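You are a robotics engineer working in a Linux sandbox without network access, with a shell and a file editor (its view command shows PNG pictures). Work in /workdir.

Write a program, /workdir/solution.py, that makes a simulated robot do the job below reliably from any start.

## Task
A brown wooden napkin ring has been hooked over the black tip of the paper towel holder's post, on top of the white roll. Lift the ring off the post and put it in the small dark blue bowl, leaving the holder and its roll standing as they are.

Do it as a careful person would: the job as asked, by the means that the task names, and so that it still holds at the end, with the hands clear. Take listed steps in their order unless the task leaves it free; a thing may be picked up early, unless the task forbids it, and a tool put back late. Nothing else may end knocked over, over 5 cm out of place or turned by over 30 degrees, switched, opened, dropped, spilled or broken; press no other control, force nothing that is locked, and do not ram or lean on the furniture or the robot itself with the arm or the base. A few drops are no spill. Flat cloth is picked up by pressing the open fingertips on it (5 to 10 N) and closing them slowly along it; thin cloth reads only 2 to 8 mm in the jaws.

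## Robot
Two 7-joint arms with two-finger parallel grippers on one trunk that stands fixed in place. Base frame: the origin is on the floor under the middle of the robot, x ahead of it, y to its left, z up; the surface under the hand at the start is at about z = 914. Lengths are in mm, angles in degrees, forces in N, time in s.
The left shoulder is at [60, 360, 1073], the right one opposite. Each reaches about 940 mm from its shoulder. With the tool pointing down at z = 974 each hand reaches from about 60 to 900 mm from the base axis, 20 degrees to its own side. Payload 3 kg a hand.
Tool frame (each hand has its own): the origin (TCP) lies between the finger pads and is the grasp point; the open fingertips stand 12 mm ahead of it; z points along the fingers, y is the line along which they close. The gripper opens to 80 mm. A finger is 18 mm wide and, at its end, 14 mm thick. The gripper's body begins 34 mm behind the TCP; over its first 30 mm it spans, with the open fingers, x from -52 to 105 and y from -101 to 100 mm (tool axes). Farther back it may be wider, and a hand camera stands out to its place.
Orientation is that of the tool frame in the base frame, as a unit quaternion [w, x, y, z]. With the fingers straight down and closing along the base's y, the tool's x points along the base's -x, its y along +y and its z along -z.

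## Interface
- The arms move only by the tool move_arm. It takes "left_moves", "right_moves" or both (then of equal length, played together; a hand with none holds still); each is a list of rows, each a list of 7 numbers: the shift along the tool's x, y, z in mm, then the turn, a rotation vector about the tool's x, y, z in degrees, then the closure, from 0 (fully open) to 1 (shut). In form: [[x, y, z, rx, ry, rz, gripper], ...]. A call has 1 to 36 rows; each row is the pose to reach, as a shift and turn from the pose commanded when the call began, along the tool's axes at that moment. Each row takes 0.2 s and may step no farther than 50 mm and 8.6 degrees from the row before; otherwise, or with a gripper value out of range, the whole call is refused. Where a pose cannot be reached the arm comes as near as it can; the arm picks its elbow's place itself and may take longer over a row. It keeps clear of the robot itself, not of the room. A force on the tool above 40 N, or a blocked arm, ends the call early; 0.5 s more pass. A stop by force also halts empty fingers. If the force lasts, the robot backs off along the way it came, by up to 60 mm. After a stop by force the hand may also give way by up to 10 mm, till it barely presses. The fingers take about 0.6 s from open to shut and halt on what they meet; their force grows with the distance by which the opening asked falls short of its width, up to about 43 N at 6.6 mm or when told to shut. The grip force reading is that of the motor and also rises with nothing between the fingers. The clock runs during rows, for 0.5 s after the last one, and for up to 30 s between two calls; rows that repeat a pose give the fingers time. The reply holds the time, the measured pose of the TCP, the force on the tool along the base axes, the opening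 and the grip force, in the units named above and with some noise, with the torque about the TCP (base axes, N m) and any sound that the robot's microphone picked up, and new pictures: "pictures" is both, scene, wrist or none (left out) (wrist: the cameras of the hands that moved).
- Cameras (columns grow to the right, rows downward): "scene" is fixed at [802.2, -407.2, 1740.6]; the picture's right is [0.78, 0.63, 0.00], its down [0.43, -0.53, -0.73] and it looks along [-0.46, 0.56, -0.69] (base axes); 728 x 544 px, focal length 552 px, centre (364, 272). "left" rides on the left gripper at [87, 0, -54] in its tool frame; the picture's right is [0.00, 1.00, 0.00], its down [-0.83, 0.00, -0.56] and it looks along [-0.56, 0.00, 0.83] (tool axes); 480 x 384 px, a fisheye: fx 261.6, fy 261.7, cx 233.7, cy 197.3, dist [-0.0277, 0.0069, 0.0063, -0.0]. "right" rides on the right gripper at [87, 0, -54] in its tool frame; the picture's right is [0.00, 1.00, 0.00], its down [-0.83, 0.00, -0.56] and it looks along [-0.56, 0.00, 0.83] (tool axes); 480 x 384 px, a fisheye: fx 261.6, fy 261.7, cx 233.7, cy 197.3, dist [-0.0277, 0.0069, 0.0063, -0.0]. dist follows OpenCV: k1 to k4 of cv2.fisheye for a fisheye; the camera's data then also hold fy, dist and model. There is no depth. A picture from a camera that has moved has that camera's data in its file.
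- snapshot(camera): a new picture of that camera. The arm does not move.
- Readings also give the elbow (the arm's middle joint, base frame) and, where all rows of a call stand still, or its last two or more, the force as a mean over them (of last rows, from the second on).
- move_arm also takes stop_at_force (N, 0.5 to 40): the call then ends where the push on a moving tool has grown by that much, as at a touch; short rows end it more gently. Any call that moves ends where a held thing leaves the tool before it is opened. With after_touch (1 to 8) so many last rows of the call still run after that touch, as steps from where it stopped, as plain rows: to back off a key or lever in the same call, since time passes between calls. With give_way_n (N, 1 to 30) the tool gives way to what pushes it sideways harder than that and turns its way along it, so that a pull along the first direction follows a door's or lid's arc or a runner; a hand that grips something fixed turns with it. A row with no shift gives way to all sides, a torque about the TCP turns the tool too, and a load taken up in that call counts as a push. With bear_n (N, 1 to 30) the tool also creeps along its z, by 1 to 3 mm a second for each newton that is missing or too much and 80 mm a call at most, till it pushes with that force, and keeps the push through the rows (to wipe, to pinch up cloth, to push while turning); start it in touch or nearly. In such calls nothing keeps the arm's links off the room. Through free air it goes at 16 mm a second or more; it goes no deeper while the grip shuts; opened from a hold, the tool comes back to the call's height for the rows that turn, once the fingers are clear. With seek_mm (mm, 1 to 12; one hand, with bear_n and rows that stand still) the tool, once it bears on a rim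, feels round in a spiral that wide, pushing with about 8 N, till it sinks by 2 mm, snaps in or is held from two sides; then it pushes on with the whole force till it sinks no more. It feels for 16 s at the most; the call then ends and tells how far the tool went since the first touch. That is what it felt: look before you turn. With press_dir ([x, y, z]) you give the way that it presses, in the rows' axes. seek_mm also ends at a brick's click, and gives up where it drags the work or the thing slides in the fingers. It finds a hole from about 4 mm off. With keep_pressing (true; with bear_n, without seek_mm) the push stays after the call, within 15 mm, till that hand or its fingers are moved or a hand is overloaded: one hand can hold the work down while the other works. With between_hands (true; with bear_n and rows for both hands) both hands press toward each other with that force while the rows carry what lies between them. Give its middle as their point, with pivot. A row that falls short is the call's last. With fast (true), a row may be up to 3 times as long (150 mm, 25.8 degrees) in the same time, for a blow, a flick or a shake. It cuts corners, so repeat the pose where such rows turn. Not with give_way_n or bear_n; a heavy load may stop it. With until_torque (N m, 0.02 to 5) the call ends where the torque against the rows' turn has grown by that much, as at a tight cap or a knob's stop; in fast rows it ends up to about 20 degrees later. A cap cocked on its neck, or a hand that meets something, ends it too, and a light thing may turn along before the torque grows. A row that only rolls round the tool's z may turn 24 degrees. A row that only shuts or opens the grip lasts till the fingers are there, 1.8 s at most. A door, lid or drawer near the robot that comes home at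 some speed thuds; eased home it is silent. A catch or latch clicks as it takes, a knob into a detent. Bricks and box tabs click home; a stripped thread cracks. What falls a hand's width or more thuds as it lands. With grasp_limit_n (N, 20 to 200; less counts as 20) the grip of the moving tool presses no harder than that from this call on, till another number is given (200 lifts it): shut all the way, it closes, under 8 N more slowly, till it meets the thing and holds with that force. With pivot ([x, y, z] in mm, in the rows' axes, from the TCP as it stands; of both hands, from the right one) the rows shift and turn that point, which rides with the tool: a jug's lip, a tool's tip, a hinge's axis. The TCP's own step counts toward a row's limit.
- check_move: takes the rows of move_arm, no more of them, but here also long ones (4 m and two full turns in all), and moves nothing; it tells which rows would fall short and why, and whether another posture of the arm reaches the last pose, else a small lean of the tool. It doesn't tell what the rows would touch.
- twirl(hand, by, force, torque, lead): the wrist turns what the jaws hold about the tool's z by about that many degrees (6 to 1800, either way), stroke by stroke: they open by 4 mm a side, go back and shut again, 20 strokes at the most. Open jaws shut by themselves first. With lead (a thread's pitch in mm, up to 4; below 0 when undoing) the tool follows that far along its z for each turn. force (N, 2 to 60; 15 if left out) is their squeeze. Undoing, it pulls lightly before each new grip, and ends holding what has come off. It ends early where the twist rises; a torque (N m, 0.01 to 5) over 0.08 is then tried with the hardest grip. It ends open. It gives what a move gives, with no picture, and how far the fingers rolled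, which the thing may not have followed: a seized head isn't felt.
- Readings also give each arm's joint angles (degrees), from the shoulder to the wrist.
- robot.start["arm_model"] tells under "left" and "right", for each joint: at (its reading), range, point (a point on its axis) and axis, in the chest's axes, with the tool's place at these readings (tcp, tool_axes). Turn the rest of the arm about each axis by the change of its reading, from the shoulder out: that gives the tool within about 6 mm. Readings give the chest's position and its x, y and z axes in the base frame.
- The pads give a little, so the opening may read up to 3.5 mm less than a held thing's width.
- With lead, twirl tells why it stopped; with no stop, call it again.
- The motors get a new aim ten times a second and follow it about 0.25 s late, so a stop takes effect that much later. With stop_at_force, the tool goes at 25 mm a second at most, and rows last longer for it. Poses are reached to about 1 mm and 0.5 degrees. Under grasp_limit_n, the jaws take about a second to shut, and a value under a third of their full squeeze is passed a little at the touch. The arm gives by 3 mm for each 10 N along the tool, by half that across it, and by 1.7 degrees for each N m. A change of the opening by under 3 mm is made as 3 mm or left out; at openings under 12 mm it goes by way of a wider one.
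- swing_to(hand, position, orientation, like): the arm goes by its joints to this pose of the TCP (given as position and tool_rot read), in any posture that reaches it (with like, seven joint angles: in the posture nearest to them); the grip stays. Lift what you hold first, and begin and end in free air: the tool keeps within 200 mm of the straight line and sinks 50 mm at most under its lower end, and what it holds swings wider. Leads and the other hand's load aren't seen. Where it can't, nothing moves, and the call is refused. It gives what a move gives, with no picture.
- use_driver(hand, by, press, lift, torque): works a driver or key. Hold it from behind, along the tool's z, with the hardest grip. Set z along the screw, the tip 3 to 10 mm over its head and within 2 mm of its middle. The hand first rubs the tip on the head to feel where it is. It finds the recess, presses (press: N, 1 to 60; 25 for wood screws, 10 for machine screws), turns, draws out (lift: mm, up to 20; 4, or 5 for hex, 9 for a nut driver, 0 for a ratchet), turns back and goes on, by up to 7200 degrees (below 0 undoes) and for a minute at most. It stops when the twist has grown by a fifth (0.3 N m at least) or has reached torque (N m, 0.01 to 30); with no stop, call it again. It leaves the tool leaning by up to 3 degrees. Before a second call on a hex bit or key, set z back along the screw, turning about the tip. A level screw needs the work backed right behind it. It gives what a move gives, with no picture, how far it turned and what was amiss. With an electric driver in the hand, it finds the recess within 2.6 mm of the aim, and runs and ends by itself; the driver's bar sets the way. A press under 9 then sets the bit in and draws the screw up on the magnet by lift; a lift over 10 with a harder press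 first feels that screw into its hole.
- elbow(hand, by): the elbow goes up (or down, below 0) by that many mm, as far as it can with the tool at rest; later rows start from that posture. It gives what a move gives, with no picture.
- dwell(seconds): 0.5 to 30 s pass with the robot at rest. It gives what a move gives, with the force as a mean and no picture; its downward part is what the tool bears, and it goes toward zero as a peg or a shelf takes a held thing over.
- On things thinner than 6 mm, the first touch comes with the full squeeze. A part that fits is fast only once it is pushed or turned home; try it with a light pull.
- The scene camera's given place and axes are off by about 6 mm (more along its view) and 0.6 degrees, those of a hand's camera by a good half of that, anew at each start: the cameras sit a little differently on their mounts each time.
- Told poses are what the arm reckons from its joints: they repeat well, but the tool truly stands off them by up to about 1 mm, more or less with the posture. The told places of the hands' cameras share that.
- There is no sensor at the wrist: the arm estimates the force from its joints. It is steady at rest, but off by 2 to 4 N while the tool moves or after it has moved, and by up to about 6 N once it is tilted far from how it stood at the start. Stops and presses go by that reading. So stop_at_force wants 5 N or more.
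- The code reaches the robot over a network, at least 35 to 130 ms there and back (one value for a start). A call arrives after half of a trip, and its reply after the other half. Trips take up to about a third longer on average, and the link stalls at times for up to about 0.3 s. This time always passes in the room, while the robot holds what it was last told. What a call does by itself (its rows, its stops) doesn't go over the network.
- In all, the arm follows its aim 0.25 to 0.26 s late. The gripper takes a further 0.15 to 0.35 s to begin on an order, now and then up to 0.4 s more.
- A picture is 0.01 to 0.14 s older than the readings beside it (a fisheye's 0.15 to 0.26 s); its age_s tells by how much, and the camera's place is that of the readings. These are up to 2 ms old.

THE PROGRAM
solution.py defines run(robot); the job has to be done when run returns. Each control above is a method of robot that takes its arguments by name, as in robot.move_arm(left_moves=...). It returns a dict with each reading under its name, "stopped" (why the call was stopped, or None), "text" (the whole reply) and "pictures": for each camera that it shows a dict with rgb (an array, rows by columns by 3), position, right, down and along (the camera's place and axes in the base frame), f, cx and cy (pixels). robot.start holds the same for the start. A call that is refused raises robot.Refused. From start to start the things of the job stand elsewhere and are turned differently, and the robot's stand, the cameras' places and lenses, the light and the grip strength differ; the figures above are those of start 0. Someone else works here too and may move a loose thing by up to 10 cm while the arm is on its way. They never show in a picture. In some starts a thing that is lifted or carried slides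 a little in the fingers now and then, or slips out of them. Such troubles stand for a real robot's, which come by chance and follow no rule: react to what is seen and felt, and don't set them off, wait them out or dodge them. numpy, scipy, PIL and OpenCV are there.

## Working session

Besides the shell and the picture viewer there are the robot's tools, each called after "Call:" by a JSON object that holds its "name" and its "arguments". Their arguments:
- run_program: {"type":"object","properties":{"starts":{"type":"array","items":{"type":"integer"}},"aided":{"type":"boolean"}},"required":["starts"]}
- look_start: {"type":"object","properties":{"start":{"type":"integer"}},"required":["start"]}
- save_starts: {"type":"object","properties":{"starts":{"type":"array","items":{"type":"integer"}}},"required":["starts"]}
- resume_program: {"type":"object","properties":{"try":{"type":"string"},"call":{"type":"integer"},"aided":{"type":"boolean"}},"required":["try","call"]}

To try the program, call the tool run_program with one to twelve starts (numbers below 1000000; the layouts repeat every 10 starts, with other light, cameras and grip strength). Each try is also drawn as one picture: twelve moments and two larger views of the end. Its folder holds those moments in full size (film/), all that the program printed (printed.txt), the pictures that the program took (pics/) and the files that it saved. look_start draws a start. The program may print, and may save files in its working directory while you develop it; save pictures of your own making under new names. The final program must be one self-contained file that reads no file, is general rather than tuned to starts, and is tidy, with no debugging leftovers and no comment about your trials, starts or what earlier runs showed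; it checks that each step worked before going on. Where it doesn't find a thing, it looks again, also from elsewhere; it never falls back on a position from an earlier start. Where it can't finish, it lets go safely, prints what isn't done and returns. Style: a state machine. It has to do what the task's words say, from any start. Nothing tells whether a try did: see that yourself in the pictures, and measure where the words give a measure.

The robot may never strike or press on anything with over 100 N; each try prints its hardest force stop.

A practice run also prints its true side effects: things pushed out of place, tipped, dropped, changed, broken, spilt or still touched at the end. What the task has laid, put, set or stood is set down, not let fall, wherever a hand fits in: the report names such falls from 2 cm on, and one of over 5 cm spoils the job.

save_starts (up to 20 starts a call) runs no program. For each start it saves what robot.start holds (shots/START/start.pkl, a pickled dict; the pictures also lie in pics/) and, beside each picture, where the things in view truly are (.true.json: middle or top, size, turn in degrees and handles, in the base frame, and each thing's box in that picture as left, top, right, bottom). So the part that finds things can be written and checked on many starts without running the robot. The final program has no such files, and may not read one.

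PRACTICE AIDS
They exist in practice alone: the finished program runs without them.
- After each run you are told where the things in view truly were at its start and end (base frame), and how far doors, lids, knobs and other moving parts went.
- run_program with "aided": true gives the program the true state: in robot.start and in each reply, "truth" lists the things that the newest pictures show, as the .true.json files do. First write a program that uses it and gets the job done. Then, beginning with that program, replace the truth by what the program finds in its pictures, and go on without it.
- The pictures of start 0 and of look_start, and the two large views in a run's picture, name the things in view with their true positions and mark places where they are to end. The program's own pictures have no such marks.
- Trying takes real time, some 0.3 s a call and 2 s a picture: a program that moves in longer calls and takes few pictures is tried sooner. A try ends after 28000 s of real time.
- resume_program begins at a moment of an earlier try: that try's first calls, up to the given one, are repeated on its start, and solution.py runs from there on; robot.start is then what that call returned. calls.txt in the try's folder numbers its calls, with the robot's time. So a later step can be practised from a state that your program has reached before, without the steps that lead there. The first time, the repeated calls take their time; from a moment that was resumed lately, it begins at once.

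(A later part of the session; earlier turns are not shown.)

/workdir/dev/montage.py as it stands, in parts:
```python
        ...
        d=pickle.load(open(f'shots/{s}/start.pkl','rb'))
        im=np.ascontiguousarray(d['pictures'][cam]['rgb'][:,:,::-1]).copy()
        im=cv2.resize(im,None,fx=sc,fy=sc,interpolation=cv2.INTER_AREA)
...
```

View /workdir/dev/m_scene.png

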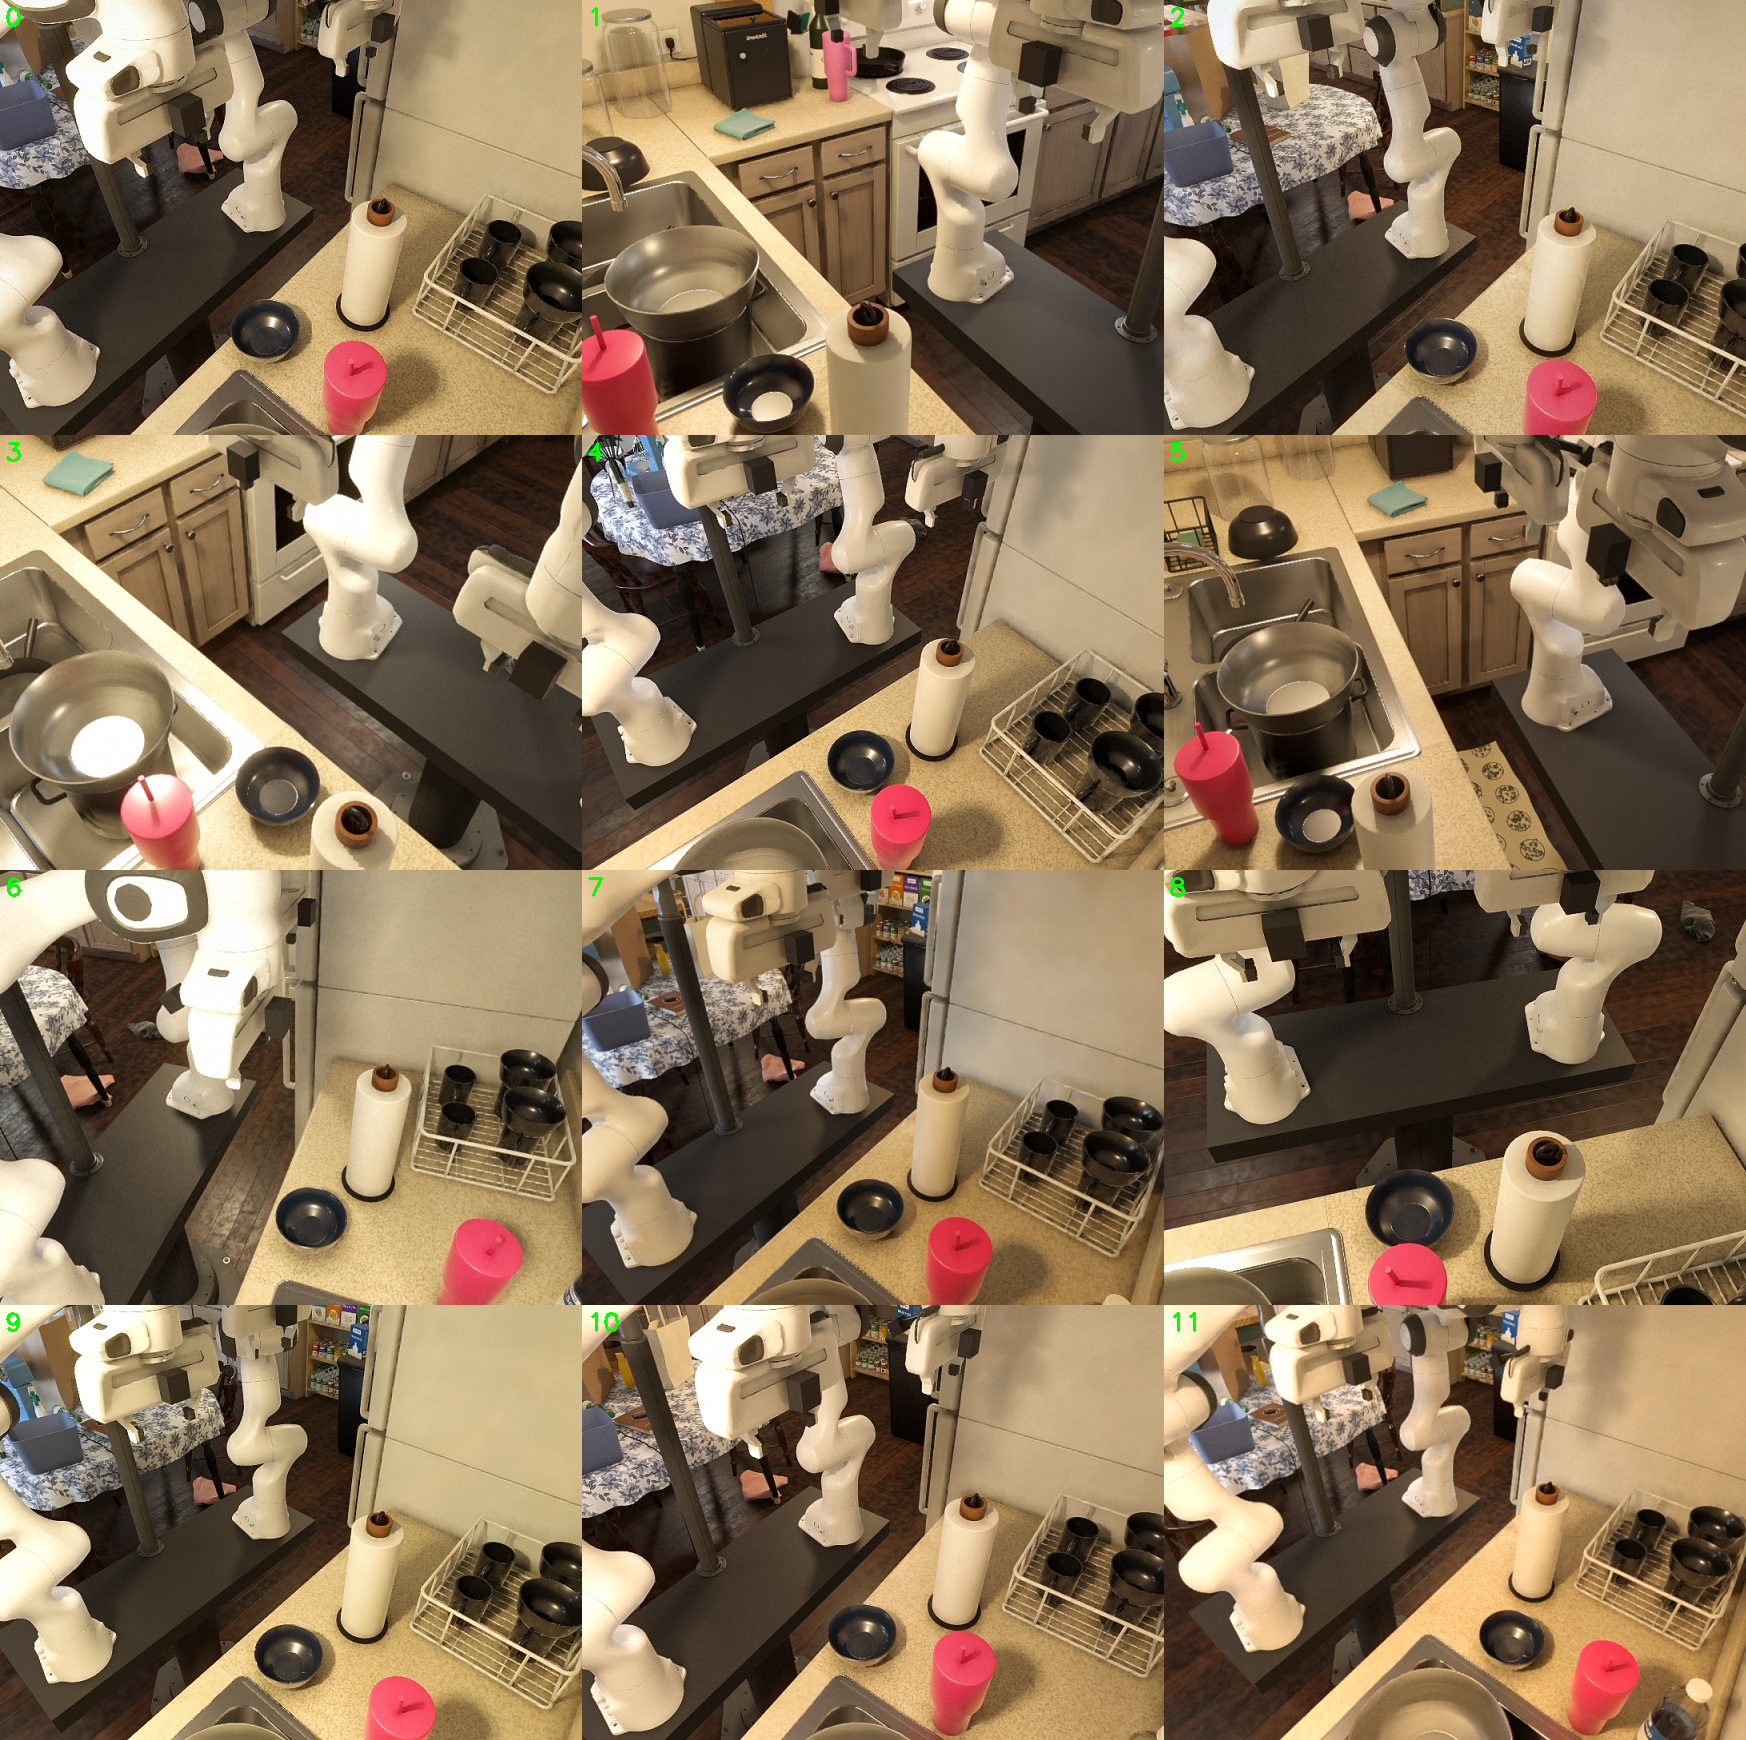

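View /workdir/dev/m_left.png

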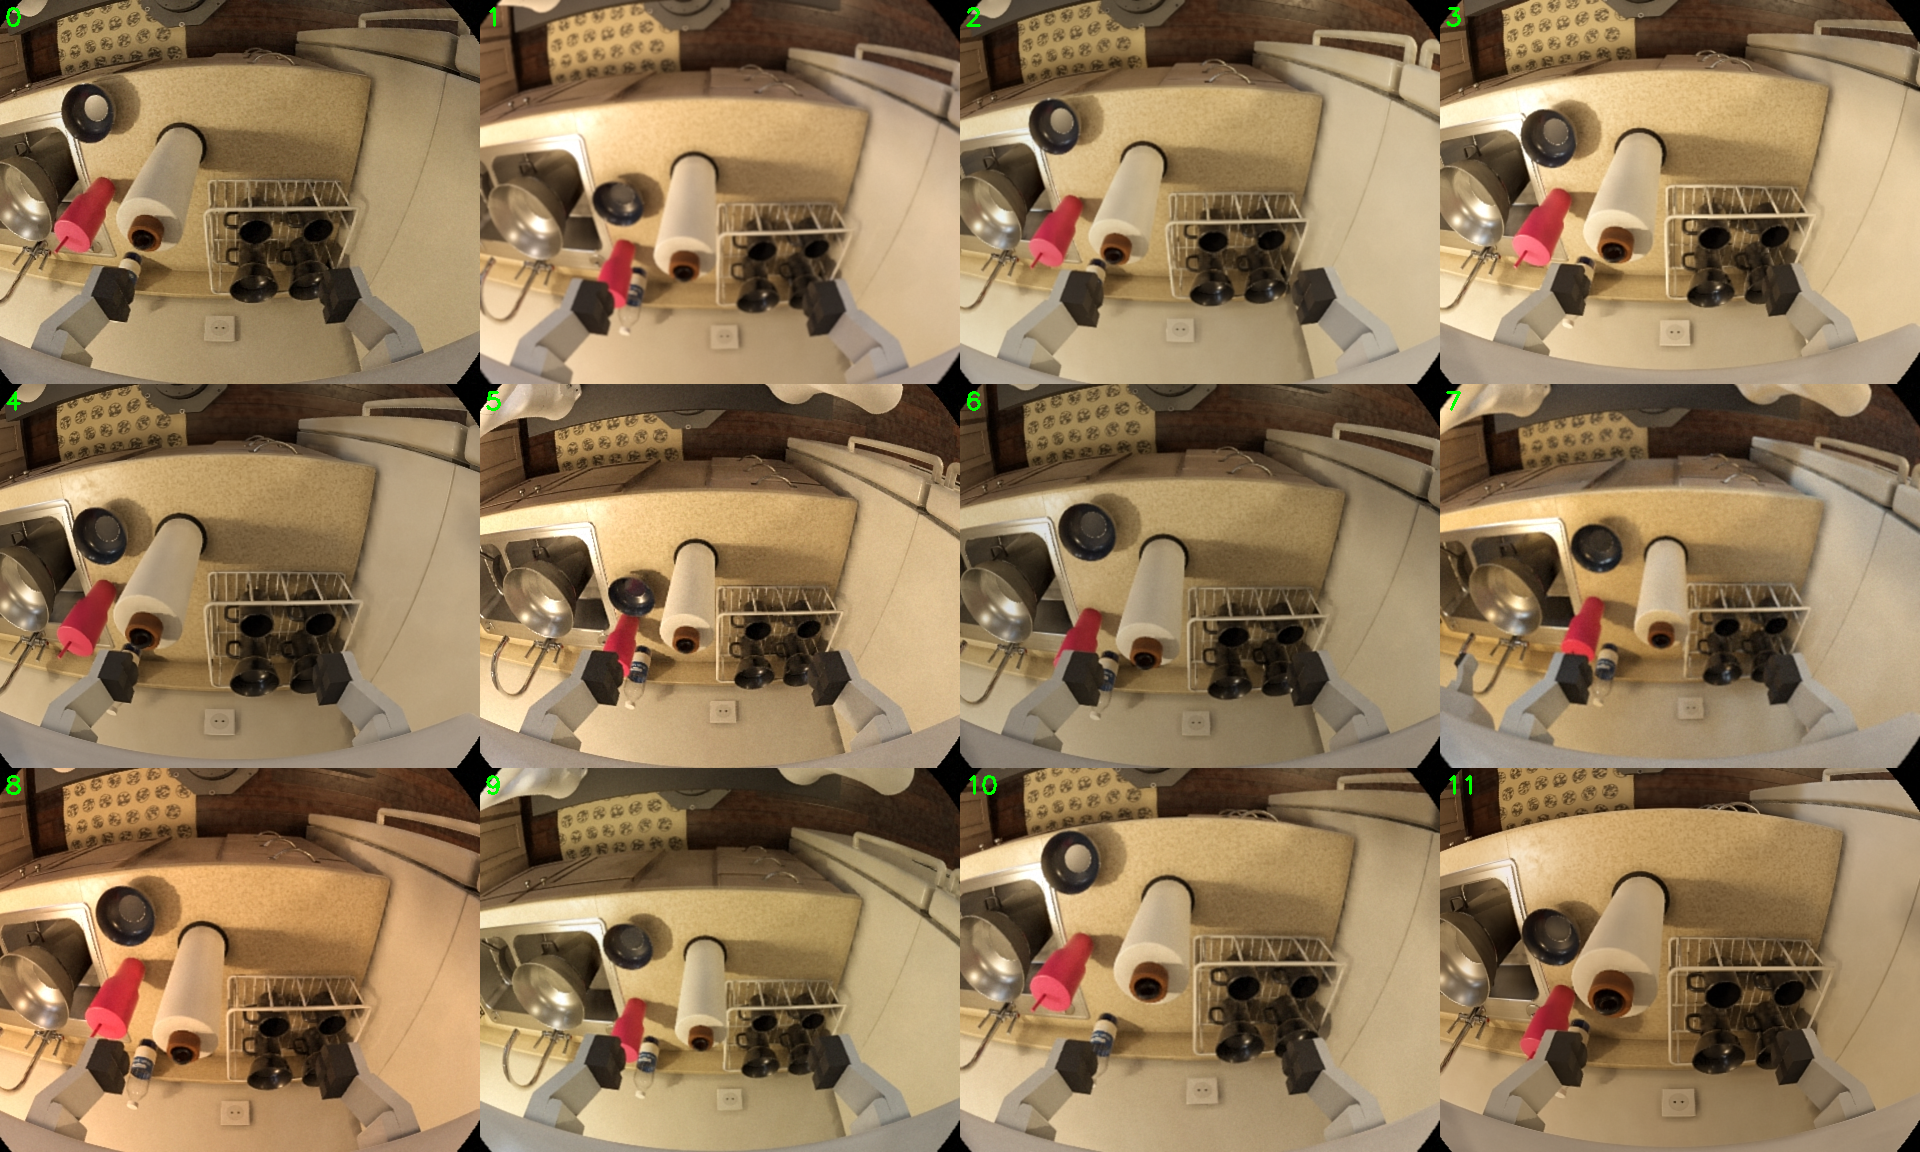

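View /workdir/dev/m_right.png

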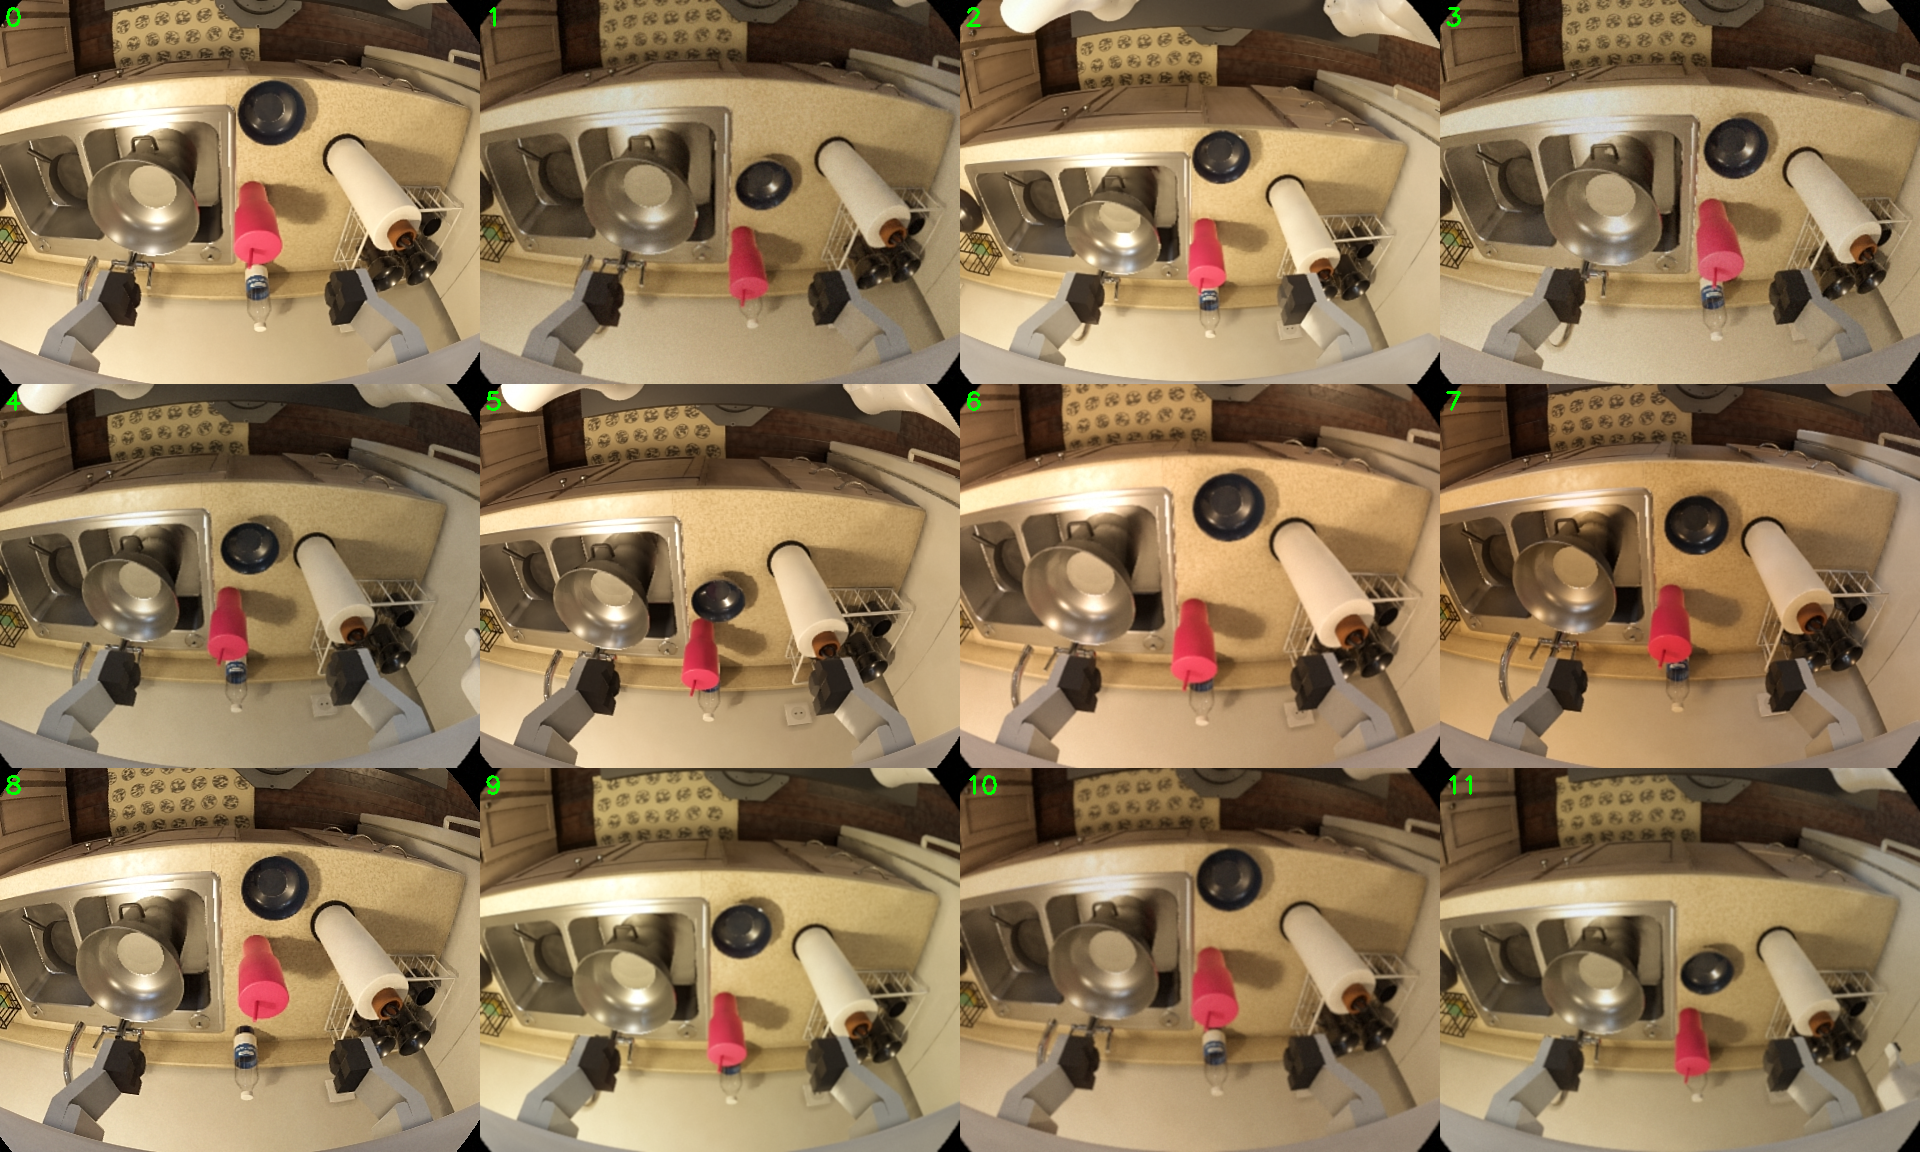

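```bash
cd /workdir; cat > dev/truth.py <<'E'
import json, pickle
def truth(s):
    seen={}
    for cam in ('scene','left','right'):
        for t in json.load(open(f'/workdir/shots/{s}/pics/000_{cam}.true.json'))['things']:
            seen.setdefault(t['name'],dict(t,boxes={}))['boxes'][cam]=t['box']
    return seen
def load(s): return pickle.load(open(f'/workdir/shots/{s}/start.pkl','rb'))
if __name__=='__main__':
    for s in range(20):
        print(s)
        for n,t in truth(s).items(): print('   ',n,t['centre'],t['size'],t['yaw'],t['tilt'],t['foot_top_z'],list(t['boxes']))
E
python3 dev/truth.py
```

```text
0
    napkin ring [560.0, 140.0, 1209.0] [47.0, 47.0, 25.0] -90.0 0 [1197.0, 1222.0] ['scene', 'left', 'right']
    dark blue bowl [447.0, -58.0, 942.0] [140.0, 136.0, 56.0] -53.0 0 [914.0, 970.0] ['scene', 'left', 'right']
    paper towel roll [560.0, 140.0, 1059.0] [94.0, 94.0, 275.0] -90.0 0 [922.0, 1197.0] ['scene', 'left', 'right']
    pink straw cup lid [668.0, -90.0, 1135.0] [96.0, 96.0, 61.0] -90.0 0 [1104.0, 1165.0] ['scene', 'left', 'right']
1
    napkin ring [610.0, 90.0, 1209.0] [47.0, 47.0, 25.0] -90.0 0 [1197.0, 1222.0] ['scene', 'left', 'right']
    dark blue bowl [669.0, -105.0, 942.0] [140.0, 136.0, 56.0] -24.0 0 [914.0, 970.0] ['scene', 'left', 'right']
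    paper towel roll [610.0, 90.0, 1059.0] [94.0, 94.0, 275.0] -90.0 0 [922.0, 1197.0] ['scene', 'left', 'right']
2
    napkin ring [610.0, 140.0, 1209.0] [47.0, 47.0, 25.0] -90.0 0 [1197.0, 1222.0] ['scene', 'left', 'right']
    dark blue bowl [483.0, -58.0, 942.0] [140.0, 136.0, 56.0] 91.0 0 [914.0, 970.0] ['scene', 'left', 'right']
    paper towel roll [610.0, 140.0, 1059.0] [94.0, 94.0, 275.0] -90.0 0 [922.0, 1197.0] ['scene', 'left', 'right']
3
    napkin ring [610.0, 90.0, 1209.0] [47.0, 47.0, 25.0] -90.0 0 [1197.0, 1222.0] ['scene', 'left', 'right']
    dark blue bowl [548.0, -107.0, 942.0] [140.0, 136.0, 56.0] 53.0 0 [914.0, 970.0] ['scene', 'left', 'right']
    paper towel roll [610.0, 90.0, 1059.0] [94.0, 94.0, 275.0] -90.0 0 [922.0, 1197.0] ['scene', 'left', 'right']
    pink straw cup lid [738.0, -140.0, 1135.0] [96.0, 96.0, 61.0] -90.0 0 [1104.0, 1165.0] ['scene', 'left', 'right']
4
    napkin ring [560.0, 140.0, 1209.0] [47.0, 47.0, 25.0] -90.0 0 [1197.0, 1222.0] ['scene', 'left', 'right']
    dark blue bowl [527.0, -37.0, 942.0] [140.0, 136.0, 56.0] 60.0 0 [914.0, 970.0] ['scene', 'left', 'right']
    paper towel roll [560.0, 140.0, 1059.0] [94.0, 94.0, 275.0] -90.0 0 [922.0, 1197.0] ['scene', 'left', 'right']
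5
    napkin ring [560.0, 90.0, 1209.0] [47.0, 47.0, 25.0] -90.0 0 [1197.0, 1222.0] ['scene', 'left', 'right']
    dark blue bowl [654.0, -94.0, 942.0] [140.0, 136.0, 56.0] 94.0 0 [914.0, 970.0] ['scene', 'left', 'right']
6
    napkin ring [610.0, 40.0, 1209.0] [47.0, 47.0, 25.0] -90.0 0 [1197.0, 1222.0] ['scene', 'left', 'right']
    dark blue bowl [521.0, -122.0, 942.0] [140.0, 136.0, 56.0] -101.0 0 [914.0, 970.0] ['scene', 'left', 'right']
    paper towel roll [610.0, 40.0, 1059.0] [94.0, 94.0, 275.0] -90.0 0 [922.0, 1197.0] ['scene', 'left', 'right']
7
    napkin ring [560.0, 90.0, 1209.0] [47.0, 47.0, 25.0] -90.0 0 [1197.0, 1222.0] ['scene', 'left', 'right']
    dark blue bowl [513.0, -84.0, 942.0] [140.0, 136.0, 56.0] -51.0 0 [914.0, 970.0] ['scene', 'left', 'right']
8
    napkin ring [610.0, 40.0, 1209.0] [47.0, 47.0, 25.0] -90.0 0 [1197.0, 1222.0] ['scene', 'left', 'right']
    dark blue bowl [515.0, -118.0, 942.0] [140.0, 136.0, 56.0] -90.0 0 [914.0, 970.0] ['scene', 'left', 'right']
    pink straw cup lid [680.0, -148.0, 1135.0] [96.0, 96.0, 61.0] -90.0 0 [1104.0, 1165.0] ['scene', 'left', 'right']
    paper towel roll [610.0, 40.0, 1059.0] [94.0, 94.0, 275.0] -90.0 0 [922.0, 1197.0] ['scene', 'left', 'right']
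9
    napkin ring [610.0, 90.0, 1209.0] [47.0, 47.0, 25.0] -90.0 0 [1197.0, 1222.0] ['scene', 'left', 'right']
    dark blue bowl [557.0, -109.0, 942.0] [140.0, 136.0, 56.0] -178.0 0 [914.0, 970.0] ['scene', 'left', 'right']
10
    napkin ring [560.0, 140.0, 1209.0] [47.0, 47.0, 25.0] -90.0 0 [1197.0, 1222.0] ['scene', 'left', 'right']
    dark blue bowl [447.0, -58.0, 942.0] [140.0, 136.0, 56.0] -53.0 0 [914.0, 970.0] ['scene', 'left', 'right']
    paper towel roll [560.0, 140.0, 1059.0] [94.0, 94.0, 275.0] -90.0 0 [922.0, 1197.0] ['scene', 'left', 'right']
    pink straw cup lid [668.0, -90.0, 1135.0] [96.0, 96.0, 61.0] -90.0 0 [1104.0, 1165.0] ['scene', 'left', 'right']
11
    napkin ring [610.0, 90.0, 1209.0] [47.0, 47.0, 25.0] -90.0 0 [1197.0, 1222.0] ['scene', 'left', 'right']
    dark blue bowl [669.0, -105.0, 942.0] [140.0, 136.0, 56.0] -24.0 0 [914.0, 970.0] ['scene', 'left', 'right']
    paper towel roll [610.0, 90.0, 1059.0] [94.0, 94.0, 275.0] -90.0 0 [922.0, 1197.0] ['scene', 'left', 'right']
    paper towel holder [610.0, 90.0, 1064.0] [120.0, 120.0, 300.0] -90.0 0 [914.0, 1214.0] ['scene', 'left', 'right']
12
    napkin ring [610.0, 140.0, 1209.0] [47.0, 47.0, 25.0] -90.0 0 [1197.0, 1222.0] ['scene', 'left', 'right']
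    dark blue bowl [483.0, -58.0, 942.0] [140.0, 136.0, 56.0] 91.0 0 [914.0, 970.0] ['scene', 'left', 'right']
    paper towel roll [610.0, 140.0, 1059.0] [94.0, 94.0, 275.0] -90.0 0 [922.0, 1197.0] ['scene', 'left', 'right']
13
    napkin ring [610.0, 90.0, 1209.0] [47.0, 47.0, 25.0] -90.0 0 [1197.0, 1222.0] ['scene', 'left', 'right']
    dark blue bowl [548.0, -107.0, 942.0] [140.0, 136.0, 56.0] 53.0 0 [914.0, 970.0] ['scene', 'left', 'right']
    paper towel roll [610.0, 90.0, 1059.0] [94.0, 94.0, 275.0] -90.0 0 [922.0, 1197.0] ['scene', 'left', 'right']
    pink straw cup lid [738.0, -140.0, 1135.0] [96.0, 96.0, 61.0] -90.0 0 [1104.0, 1165.0] ['scene', 'left', 'right']
14
    napkin ring [560.0, 140.0, 1209.0] [47.0, 47.0, 25.0] -90.0 0 [1197.0, 1222.0] ['scene', 'left', 'right']
    dark blue bowl [527.0, -37.0, 942.0] [140.0, 136.0, 56.0] 60.0 0 [914.0, 970.0] ['scene', 'left', 'right']
    paper towel roll [560.0, 140.0, 1059.0] [94.0, 94.0, 275.0] -90.0 0 [922.0, 1197.0] ['scene', 'left', 'right']
15
    napkin ring [560.0, 90.0, 1209.0] [47.0, 47.0, 25.0] -90.0 0 [1197.0, 1222.0] ['scene', 'left', 'right']
    dark blue bowl [654.0, -94.0, 942.0] [140.0, 136.0, 56.0] 94.0 0 [914.0, 970.0] ['scene', 'left', 'right']
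16
    napkin ring [610.0, 40.0, 1209.0] [47.0, 47.0, 25.0] -90.0 0 [1197.0, 1222.0] ['scene', 'left', 'right']
    dark blue bowl [521.0, -122.0, 942.0] [140.0, 136.0, 56.0] -101.0 0 [914.0, 970.0] ['scene', 'left', 'right']
    paper towel roll [610.0, 40.0, 1059.0] [94.0, 94.0, 275.0] -90.0 0 [922.0, 1197.0] ['scene', 'left', 'right']
17
    napkin ring [560.0, 90.0, 1209.0] [47.0, 47.0, 25.0] -90.0 0 [1197.0, 1222.0] ['scene', 'left', 'right']
    dark blue bowl [513.0, -84.0, 942.0] [140.0, 136.0, 56.0] -51.0 0 [914.0, 970.0] ['scene', 'left', 'right']
    paper towel roll [560.0, 90.0, 1059.0] [94.0, 94.0, 275.0] -90.0 0 [922.0, 1197.0] ['scene', 'left', 'right']
18
    napkin ring [610.0, 40.0, 1209.0] [47.0, 47.0, 25.0] -90.0 0 [1197.0, 1222.0] ['scene', 'left', 'right']
    dark blue bowl [515.0, -118.0, 942.0] [140.0, 136.0, 56.0] -90.0 0 [914.0, 970.0] ['scene', 'left', 'right']
    pink straw cup lid [680.0, -148.0, 1135.0] [96.0, 96.0, 61.0] -90.0 0 [1104.0, 1165.0] ['scene', 'left', 'right']
    paper towel roll [610.0, 40.0, 1059.0] [94.0, 94.0, 275.0] -90.0 0 [922.0, 1197.0] ['scene', 'left', 'right']
    pink straw cup [680.0, -148.0, 1009.0] [94.0, 94.0, 190.0] -90.0 0 [914.0, 1104.0] ['scene', 'left', 'right']
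19
    napkin ring [610.0, 90.0, 1209.0] [47.0, 47.0, 25.0] -90.0 0 [1197.0, 1222.0] ['scene', 'left', 'right']
    dark blue bowl [557.0, -109.0, 942.0] [140.0, 136.0, 56.0] -178.0 0 [914.0, 970.0] ['scene', 'left', 'right']
    paper towel roll [610.0, 90.0, 1059.0] [94.0, 94.0, 275.0] -90.0 0 [922.0, 1197.0] ['scene', 'left', 'right']
```

```bash
cd /workdir; cat > dev/zoom.py <<'E'
import sys; sys.path.insert(0,'dev')
from truth import *
import numpy as np, cv2
for name,half,fn in (('napkin ring',40,'ring'),('dark blue bowl',70,'bowl')):
    ims=[]
    for s in (0,1,3,6,8,11,12,13,15,19):
        d=load(s); t=truth(s)[name]
        col=[]
        for cam in ('scene','left'):
            b=t['boxes'][cam]; c=((b[0]+b[2])//2,(b[1]+b[3])//2)
            im=cv2.getRectSubPix(np.ascontiguousarray(d['pictures'][cam]['rgb'][:,:,::-1]),(2*half,2*half),c)
            im=cv2.resize(im,(360,360),interpolation=cv2.INTER_CUBIC)
            cv2.putText(im,str(s),(5,25),0,0.8,(0,255,0),2)
            col.append(im)
        ims.append(np.vstack(col))
    cv2.imwrite(f'dev/z_{fn}.png',np.vstack([np.hstack(ims[:5]),np.hstack(ims[5:])]))
E
python3 dev/zoom.py
```

```text
(no output)
```

View /workdir/dev/z_ring.png

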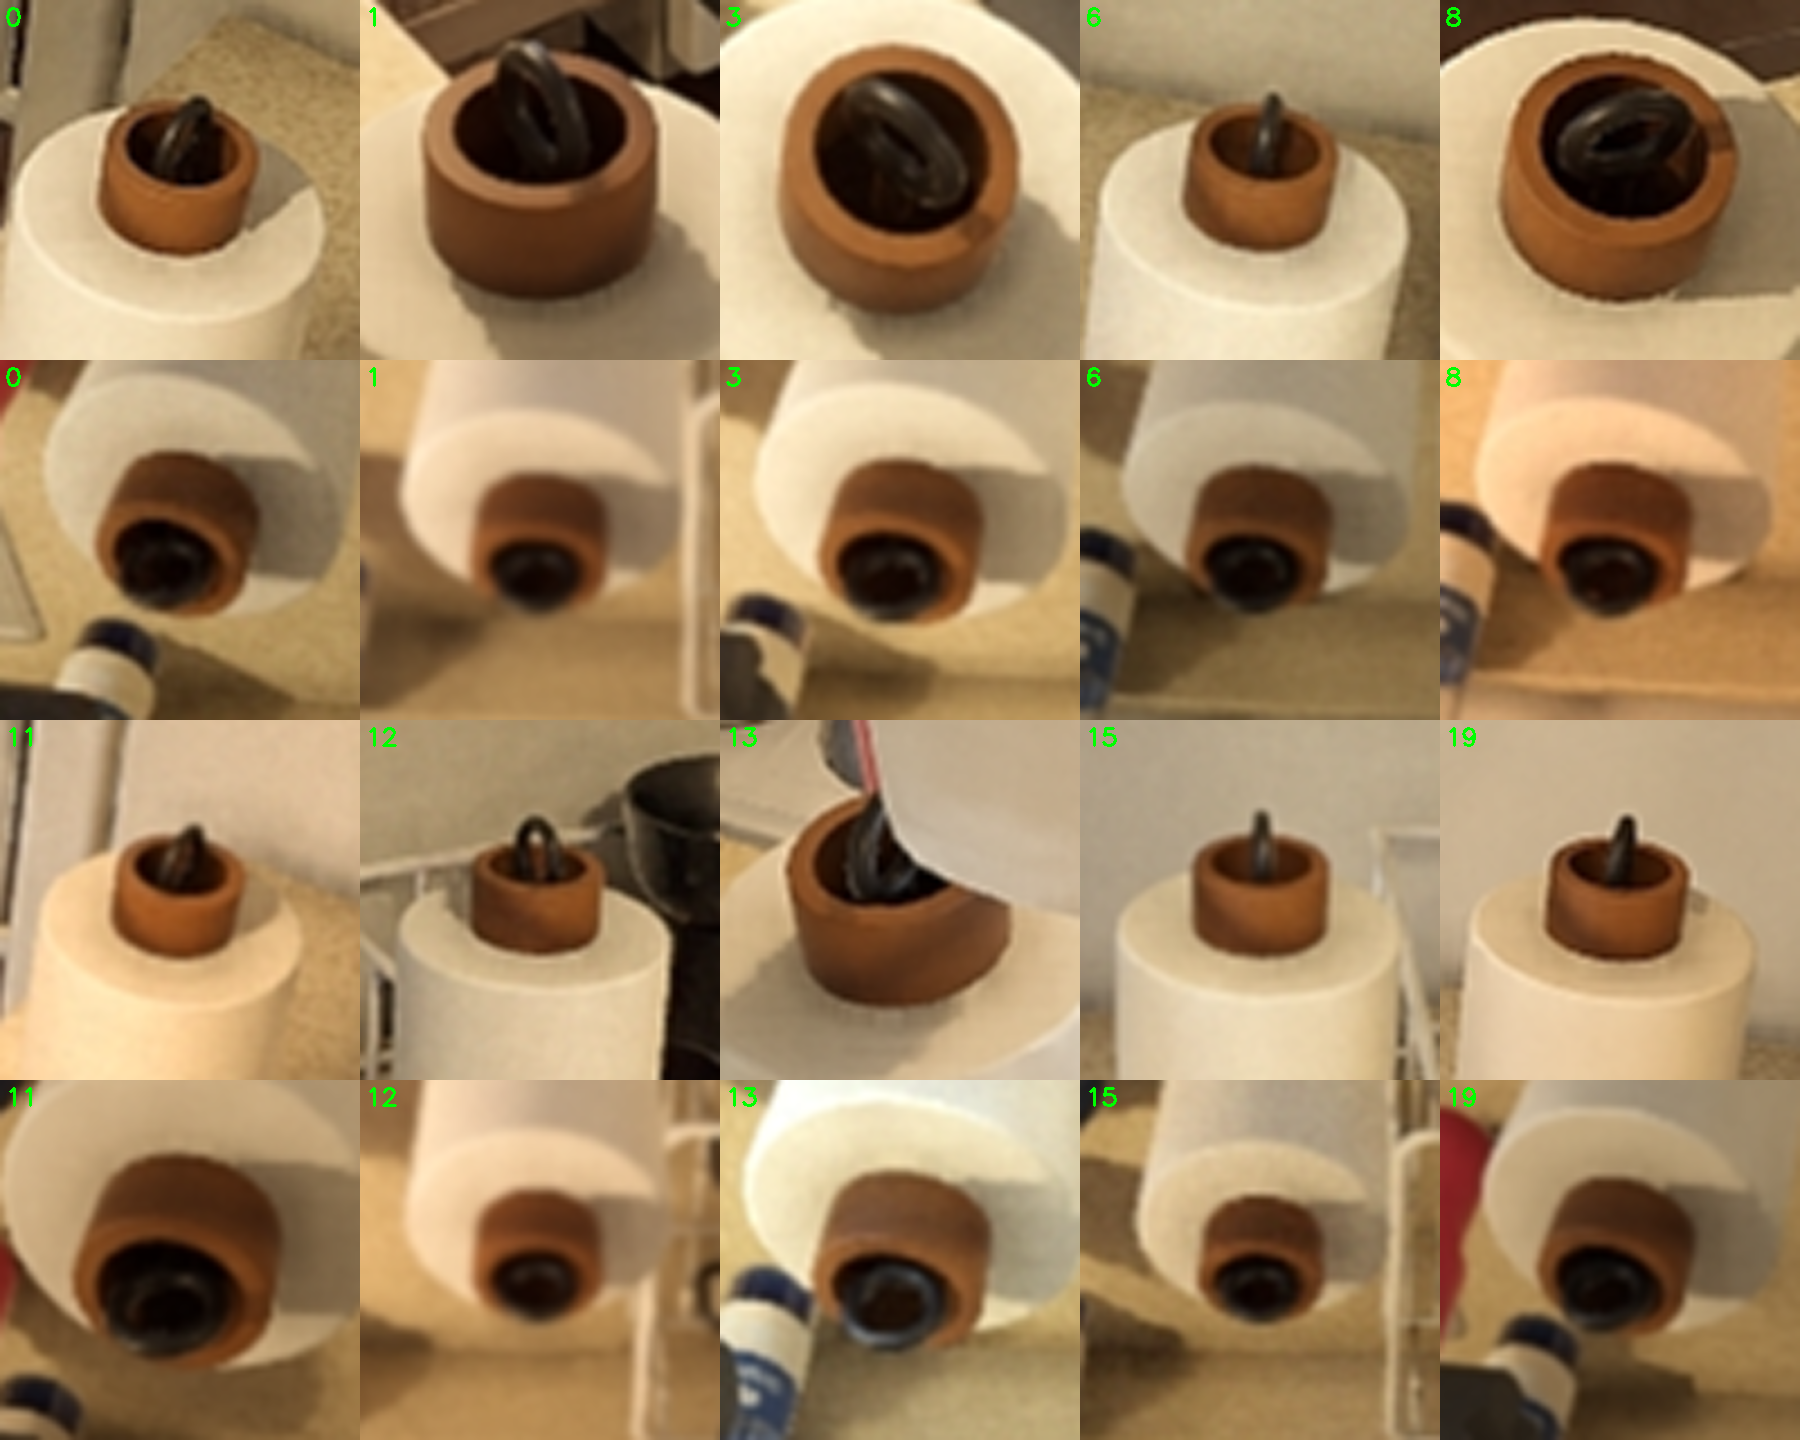

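View /workdir/dev/z_bowl.png

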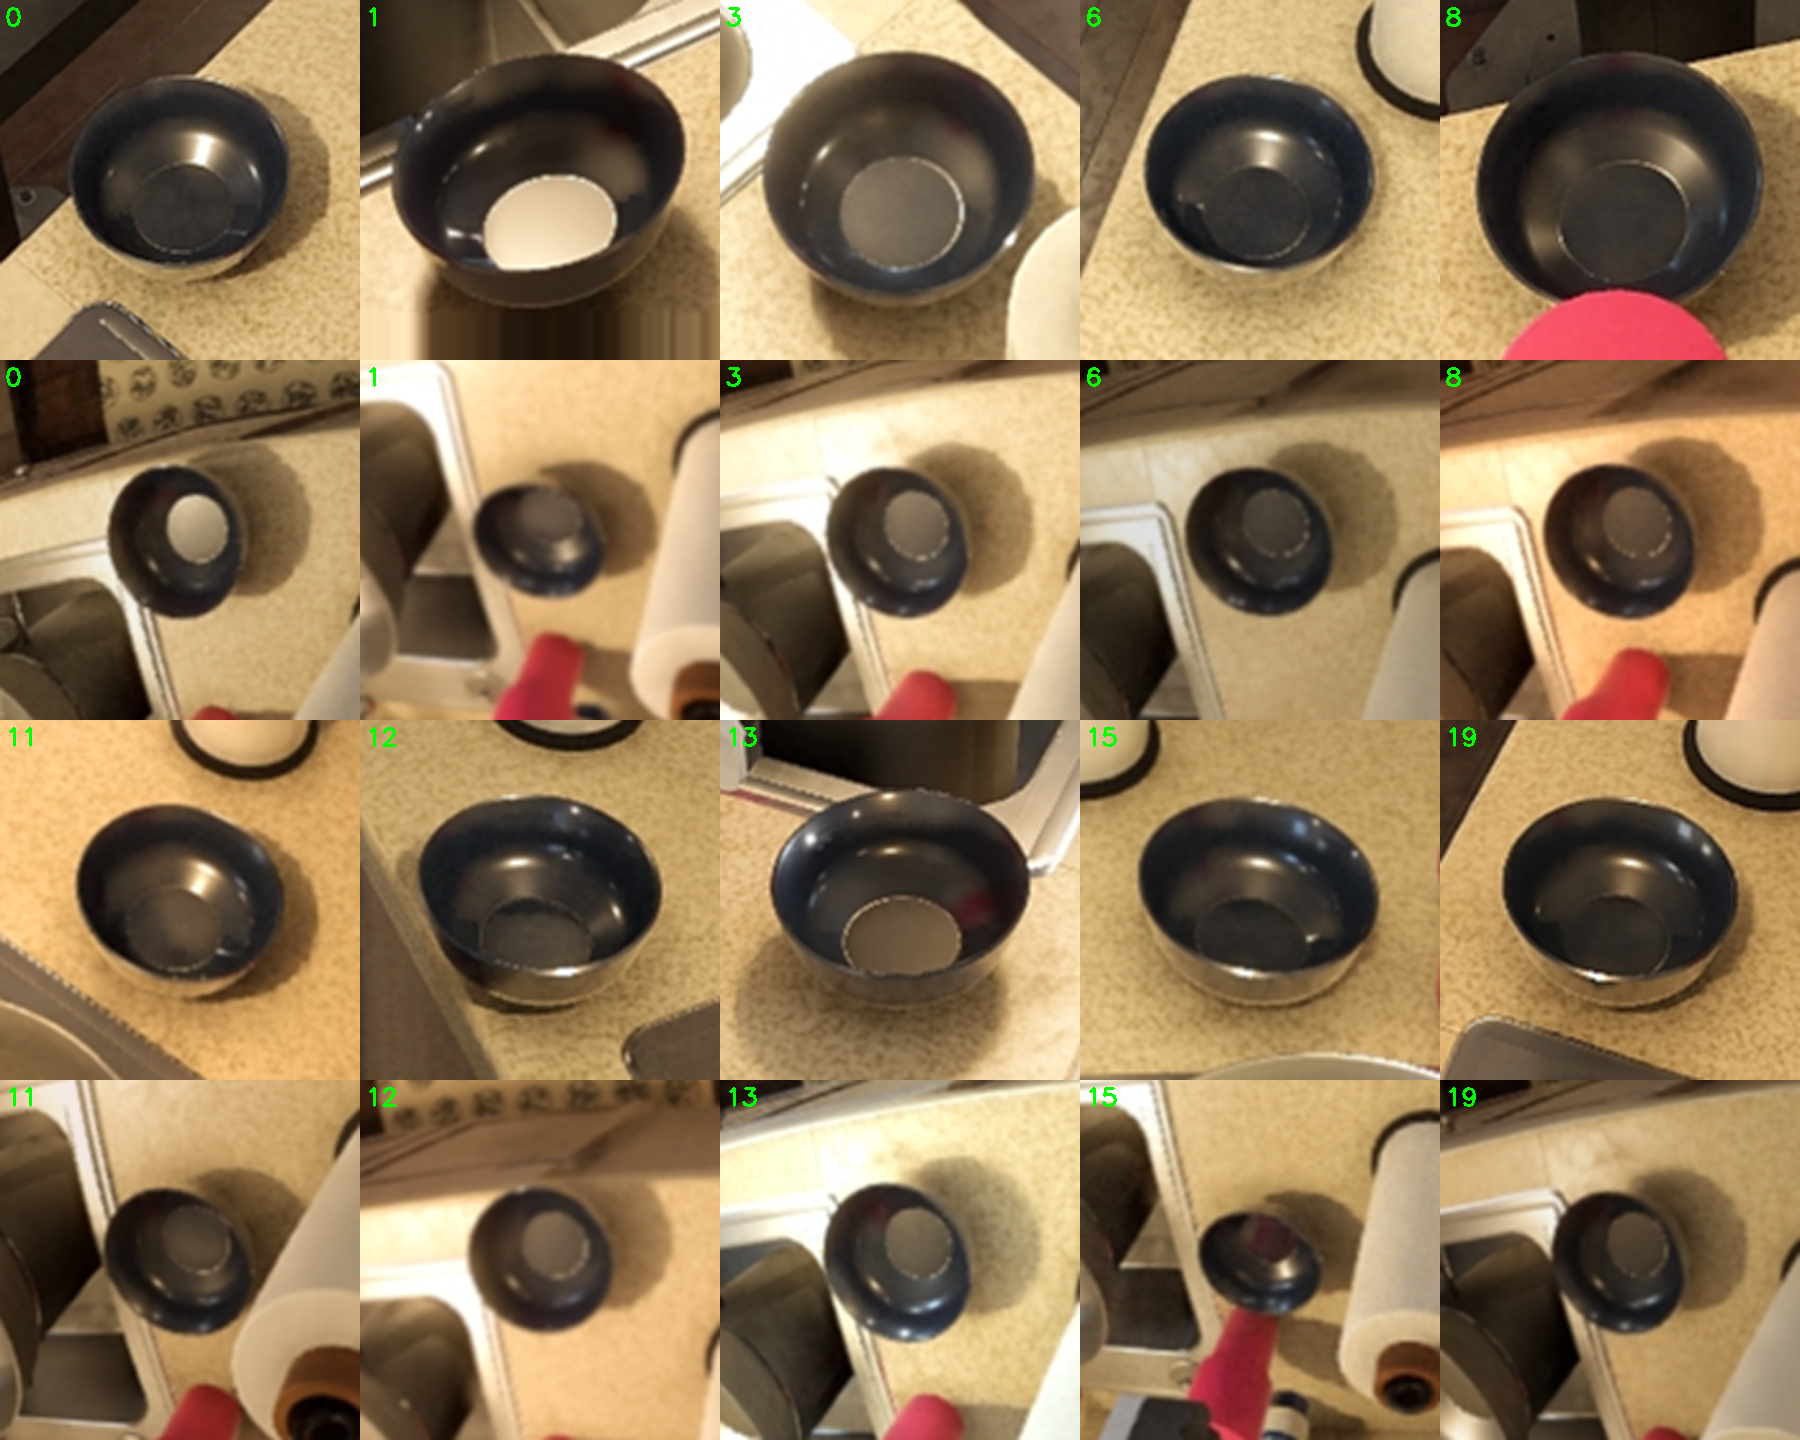

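```bash
cd /workdir; cat > dev/cam.py <<'E'
import numpy as np, cv2
def project(p,P):
    P=np.asarray(P,float)-p['position']
    x,y,z=P@np.asarray(p['right']),P@np.asarray(p['down']),P@np.asarray(p['along'])
    if p.get('model')=='fisheye':
        r=np.hypot(x,y)+1e-9; t=np.arctan2(r,z); k=p['dist']
        td=t*(1+k[0]*t**2+k[1]*t**4+k[2]*t**6+k[3]*t**8)
        return np.stack([p['cx']+p['f']*td*x/r,p['cy']+p['fy']*td*y/r],-1)
    return np.stack([p['cx']+p['f']*x/z,p['cy']+p['f']*y/z],-1)
def ray(p,uv):
    uv=np.asarray(uv,float)
    a=(uv[...,0]-p['cx'])/p['f']; b=(uv[...,1]-p['cy'])/p.get('fy',p['f'])
    if p.get('model')=='fisheye':
        td=np.hypot(a,b)+1e-9; t=td.copy(); k=p['dist']
        for _ in range(8): t=td/(1+k[0]*t**2+k[1]*t**4+k[2]*t**6+k[3]*t**8)
        v=np.stack([np.sin(t)*a/td,np.sin(t)*b/td,np.cos(t)],-1)
    else:
        v=np.stack([a,b,np.ones_like(a)],-1); v/=np.linalg.norm(v,axis=-1,keepdims=True)
    return v@np.array([p['right'],p['down'],p['along']])
def tri(obs):
    A=np.zeros((3,3)); b=np.zeros(3)
    for p,uv in obs:
        d=ray(p,uv); M=np.eye(3)-np.outer(d,d); A+=M; b+=M@p['position']
    return np.linalg.solve(A,b)
def topview(p,z,x0=250,x1=1100,y0=-700,y1=700,s=2):
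    X,Y=np.meshgrid(np.arange(x1,x0,-s),np.arange(y1,y0,-s),indexing='ij')
    uv=project(p,np.stack([X,Y,np.full_like(X,z)],-1)).astype(np.float32)
    return cv2.remap(np.ascontiguousarray(p['rgb'][:,:,::-1]),uv[...,0],uv[...,1],cv2.INTER_LINEAR)
E
cat > dev/t1.py <<'E'
import sys; sys.path.insert(0,'dev')
from truth import *; from cam import *
d=load(0); P=d['pictures']
print('bottle cap',tri([(P['right'],(260,328)),(load(10)['pictures']['left'],(140,317))]))
ims=[]
for s,c,z in ((0,'right',914),(0,'left',914),(0,'right',1060),(0,'left',1060),(5,'right',914),(1,'right',914)):
    im=topview(load(s)['pictures'][c],z)
    for x in range(300,1100,100): cv2.line(im,(0,(1100-x)//2),(700,(1100-x)//2),(0,255,0),1); cv2.putText(im,str(x),(0,(1100-x)//2),0,.4,(0,255,255))
    for y in range(-600,700,100): cv2.line(im,((700-y)//2,0),((700-y)//2,425),(0,255,0),1); cv2.putText(im,str(y),((700-y)//2,420),0,.4,(0,255,255))
    ims.append(im)
cv2.imwrite('dev/a.png',np.vstack([np.hstack(ims[i:i+2]) for i in (0,2,4)]))
for s in range(10):
    r=truth(s)['napkin ring']['centre']; h=np.hypot(r[0]-60,r[1]+360)
    print(s,r,round(h),[int(np.hypot(h-207*np.sin(l)-88*np.cos(l),1265-1073+207*np.cos(l)-88*np.sin(l))) for l in np.radians([0,5,10,15,20,25])])
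E
python3 dev/t1.py
```

```text
bottle cap [ 976.63447925  -63.84740307 1135.89153895]
0 [560.0, 140.0, 1209.0] 707 [736, 717, 697, 677, 658, 639]
1 [610.0, 90.0, 1209.0] 711 [739, 720, 700, 680, 661, 642]
2 [610.0, 140.0, 1209.0] 743 [767, 747, 728, 708, 689, 670]
3 [610.0, 90.0, 1209.0] 711 [739, 720, 700, 680, 661, 642]
4 [560.0, 140.0, 1209.0] 707 [736, 717, 697, 677, 658, 639]
5 [560.0, 90.0, 1209.0] 673 [707, 688, 668, 649, 629, 610]
6 [610.0, 40.0, 1209.0] 680 [713, 694, 674, 655, 635, 616]
7 [560.0, 90.0, 1209.0] 673 [707, 688, 668, 649, 629, 610]
8 [610.0, 40.0, 1209.0] 680 [713, 694, 674, 655, 635, 616]
9 [610.0, 90.0, 1209.0] 711 [739, 720, 700, 680, 661, 642]
```

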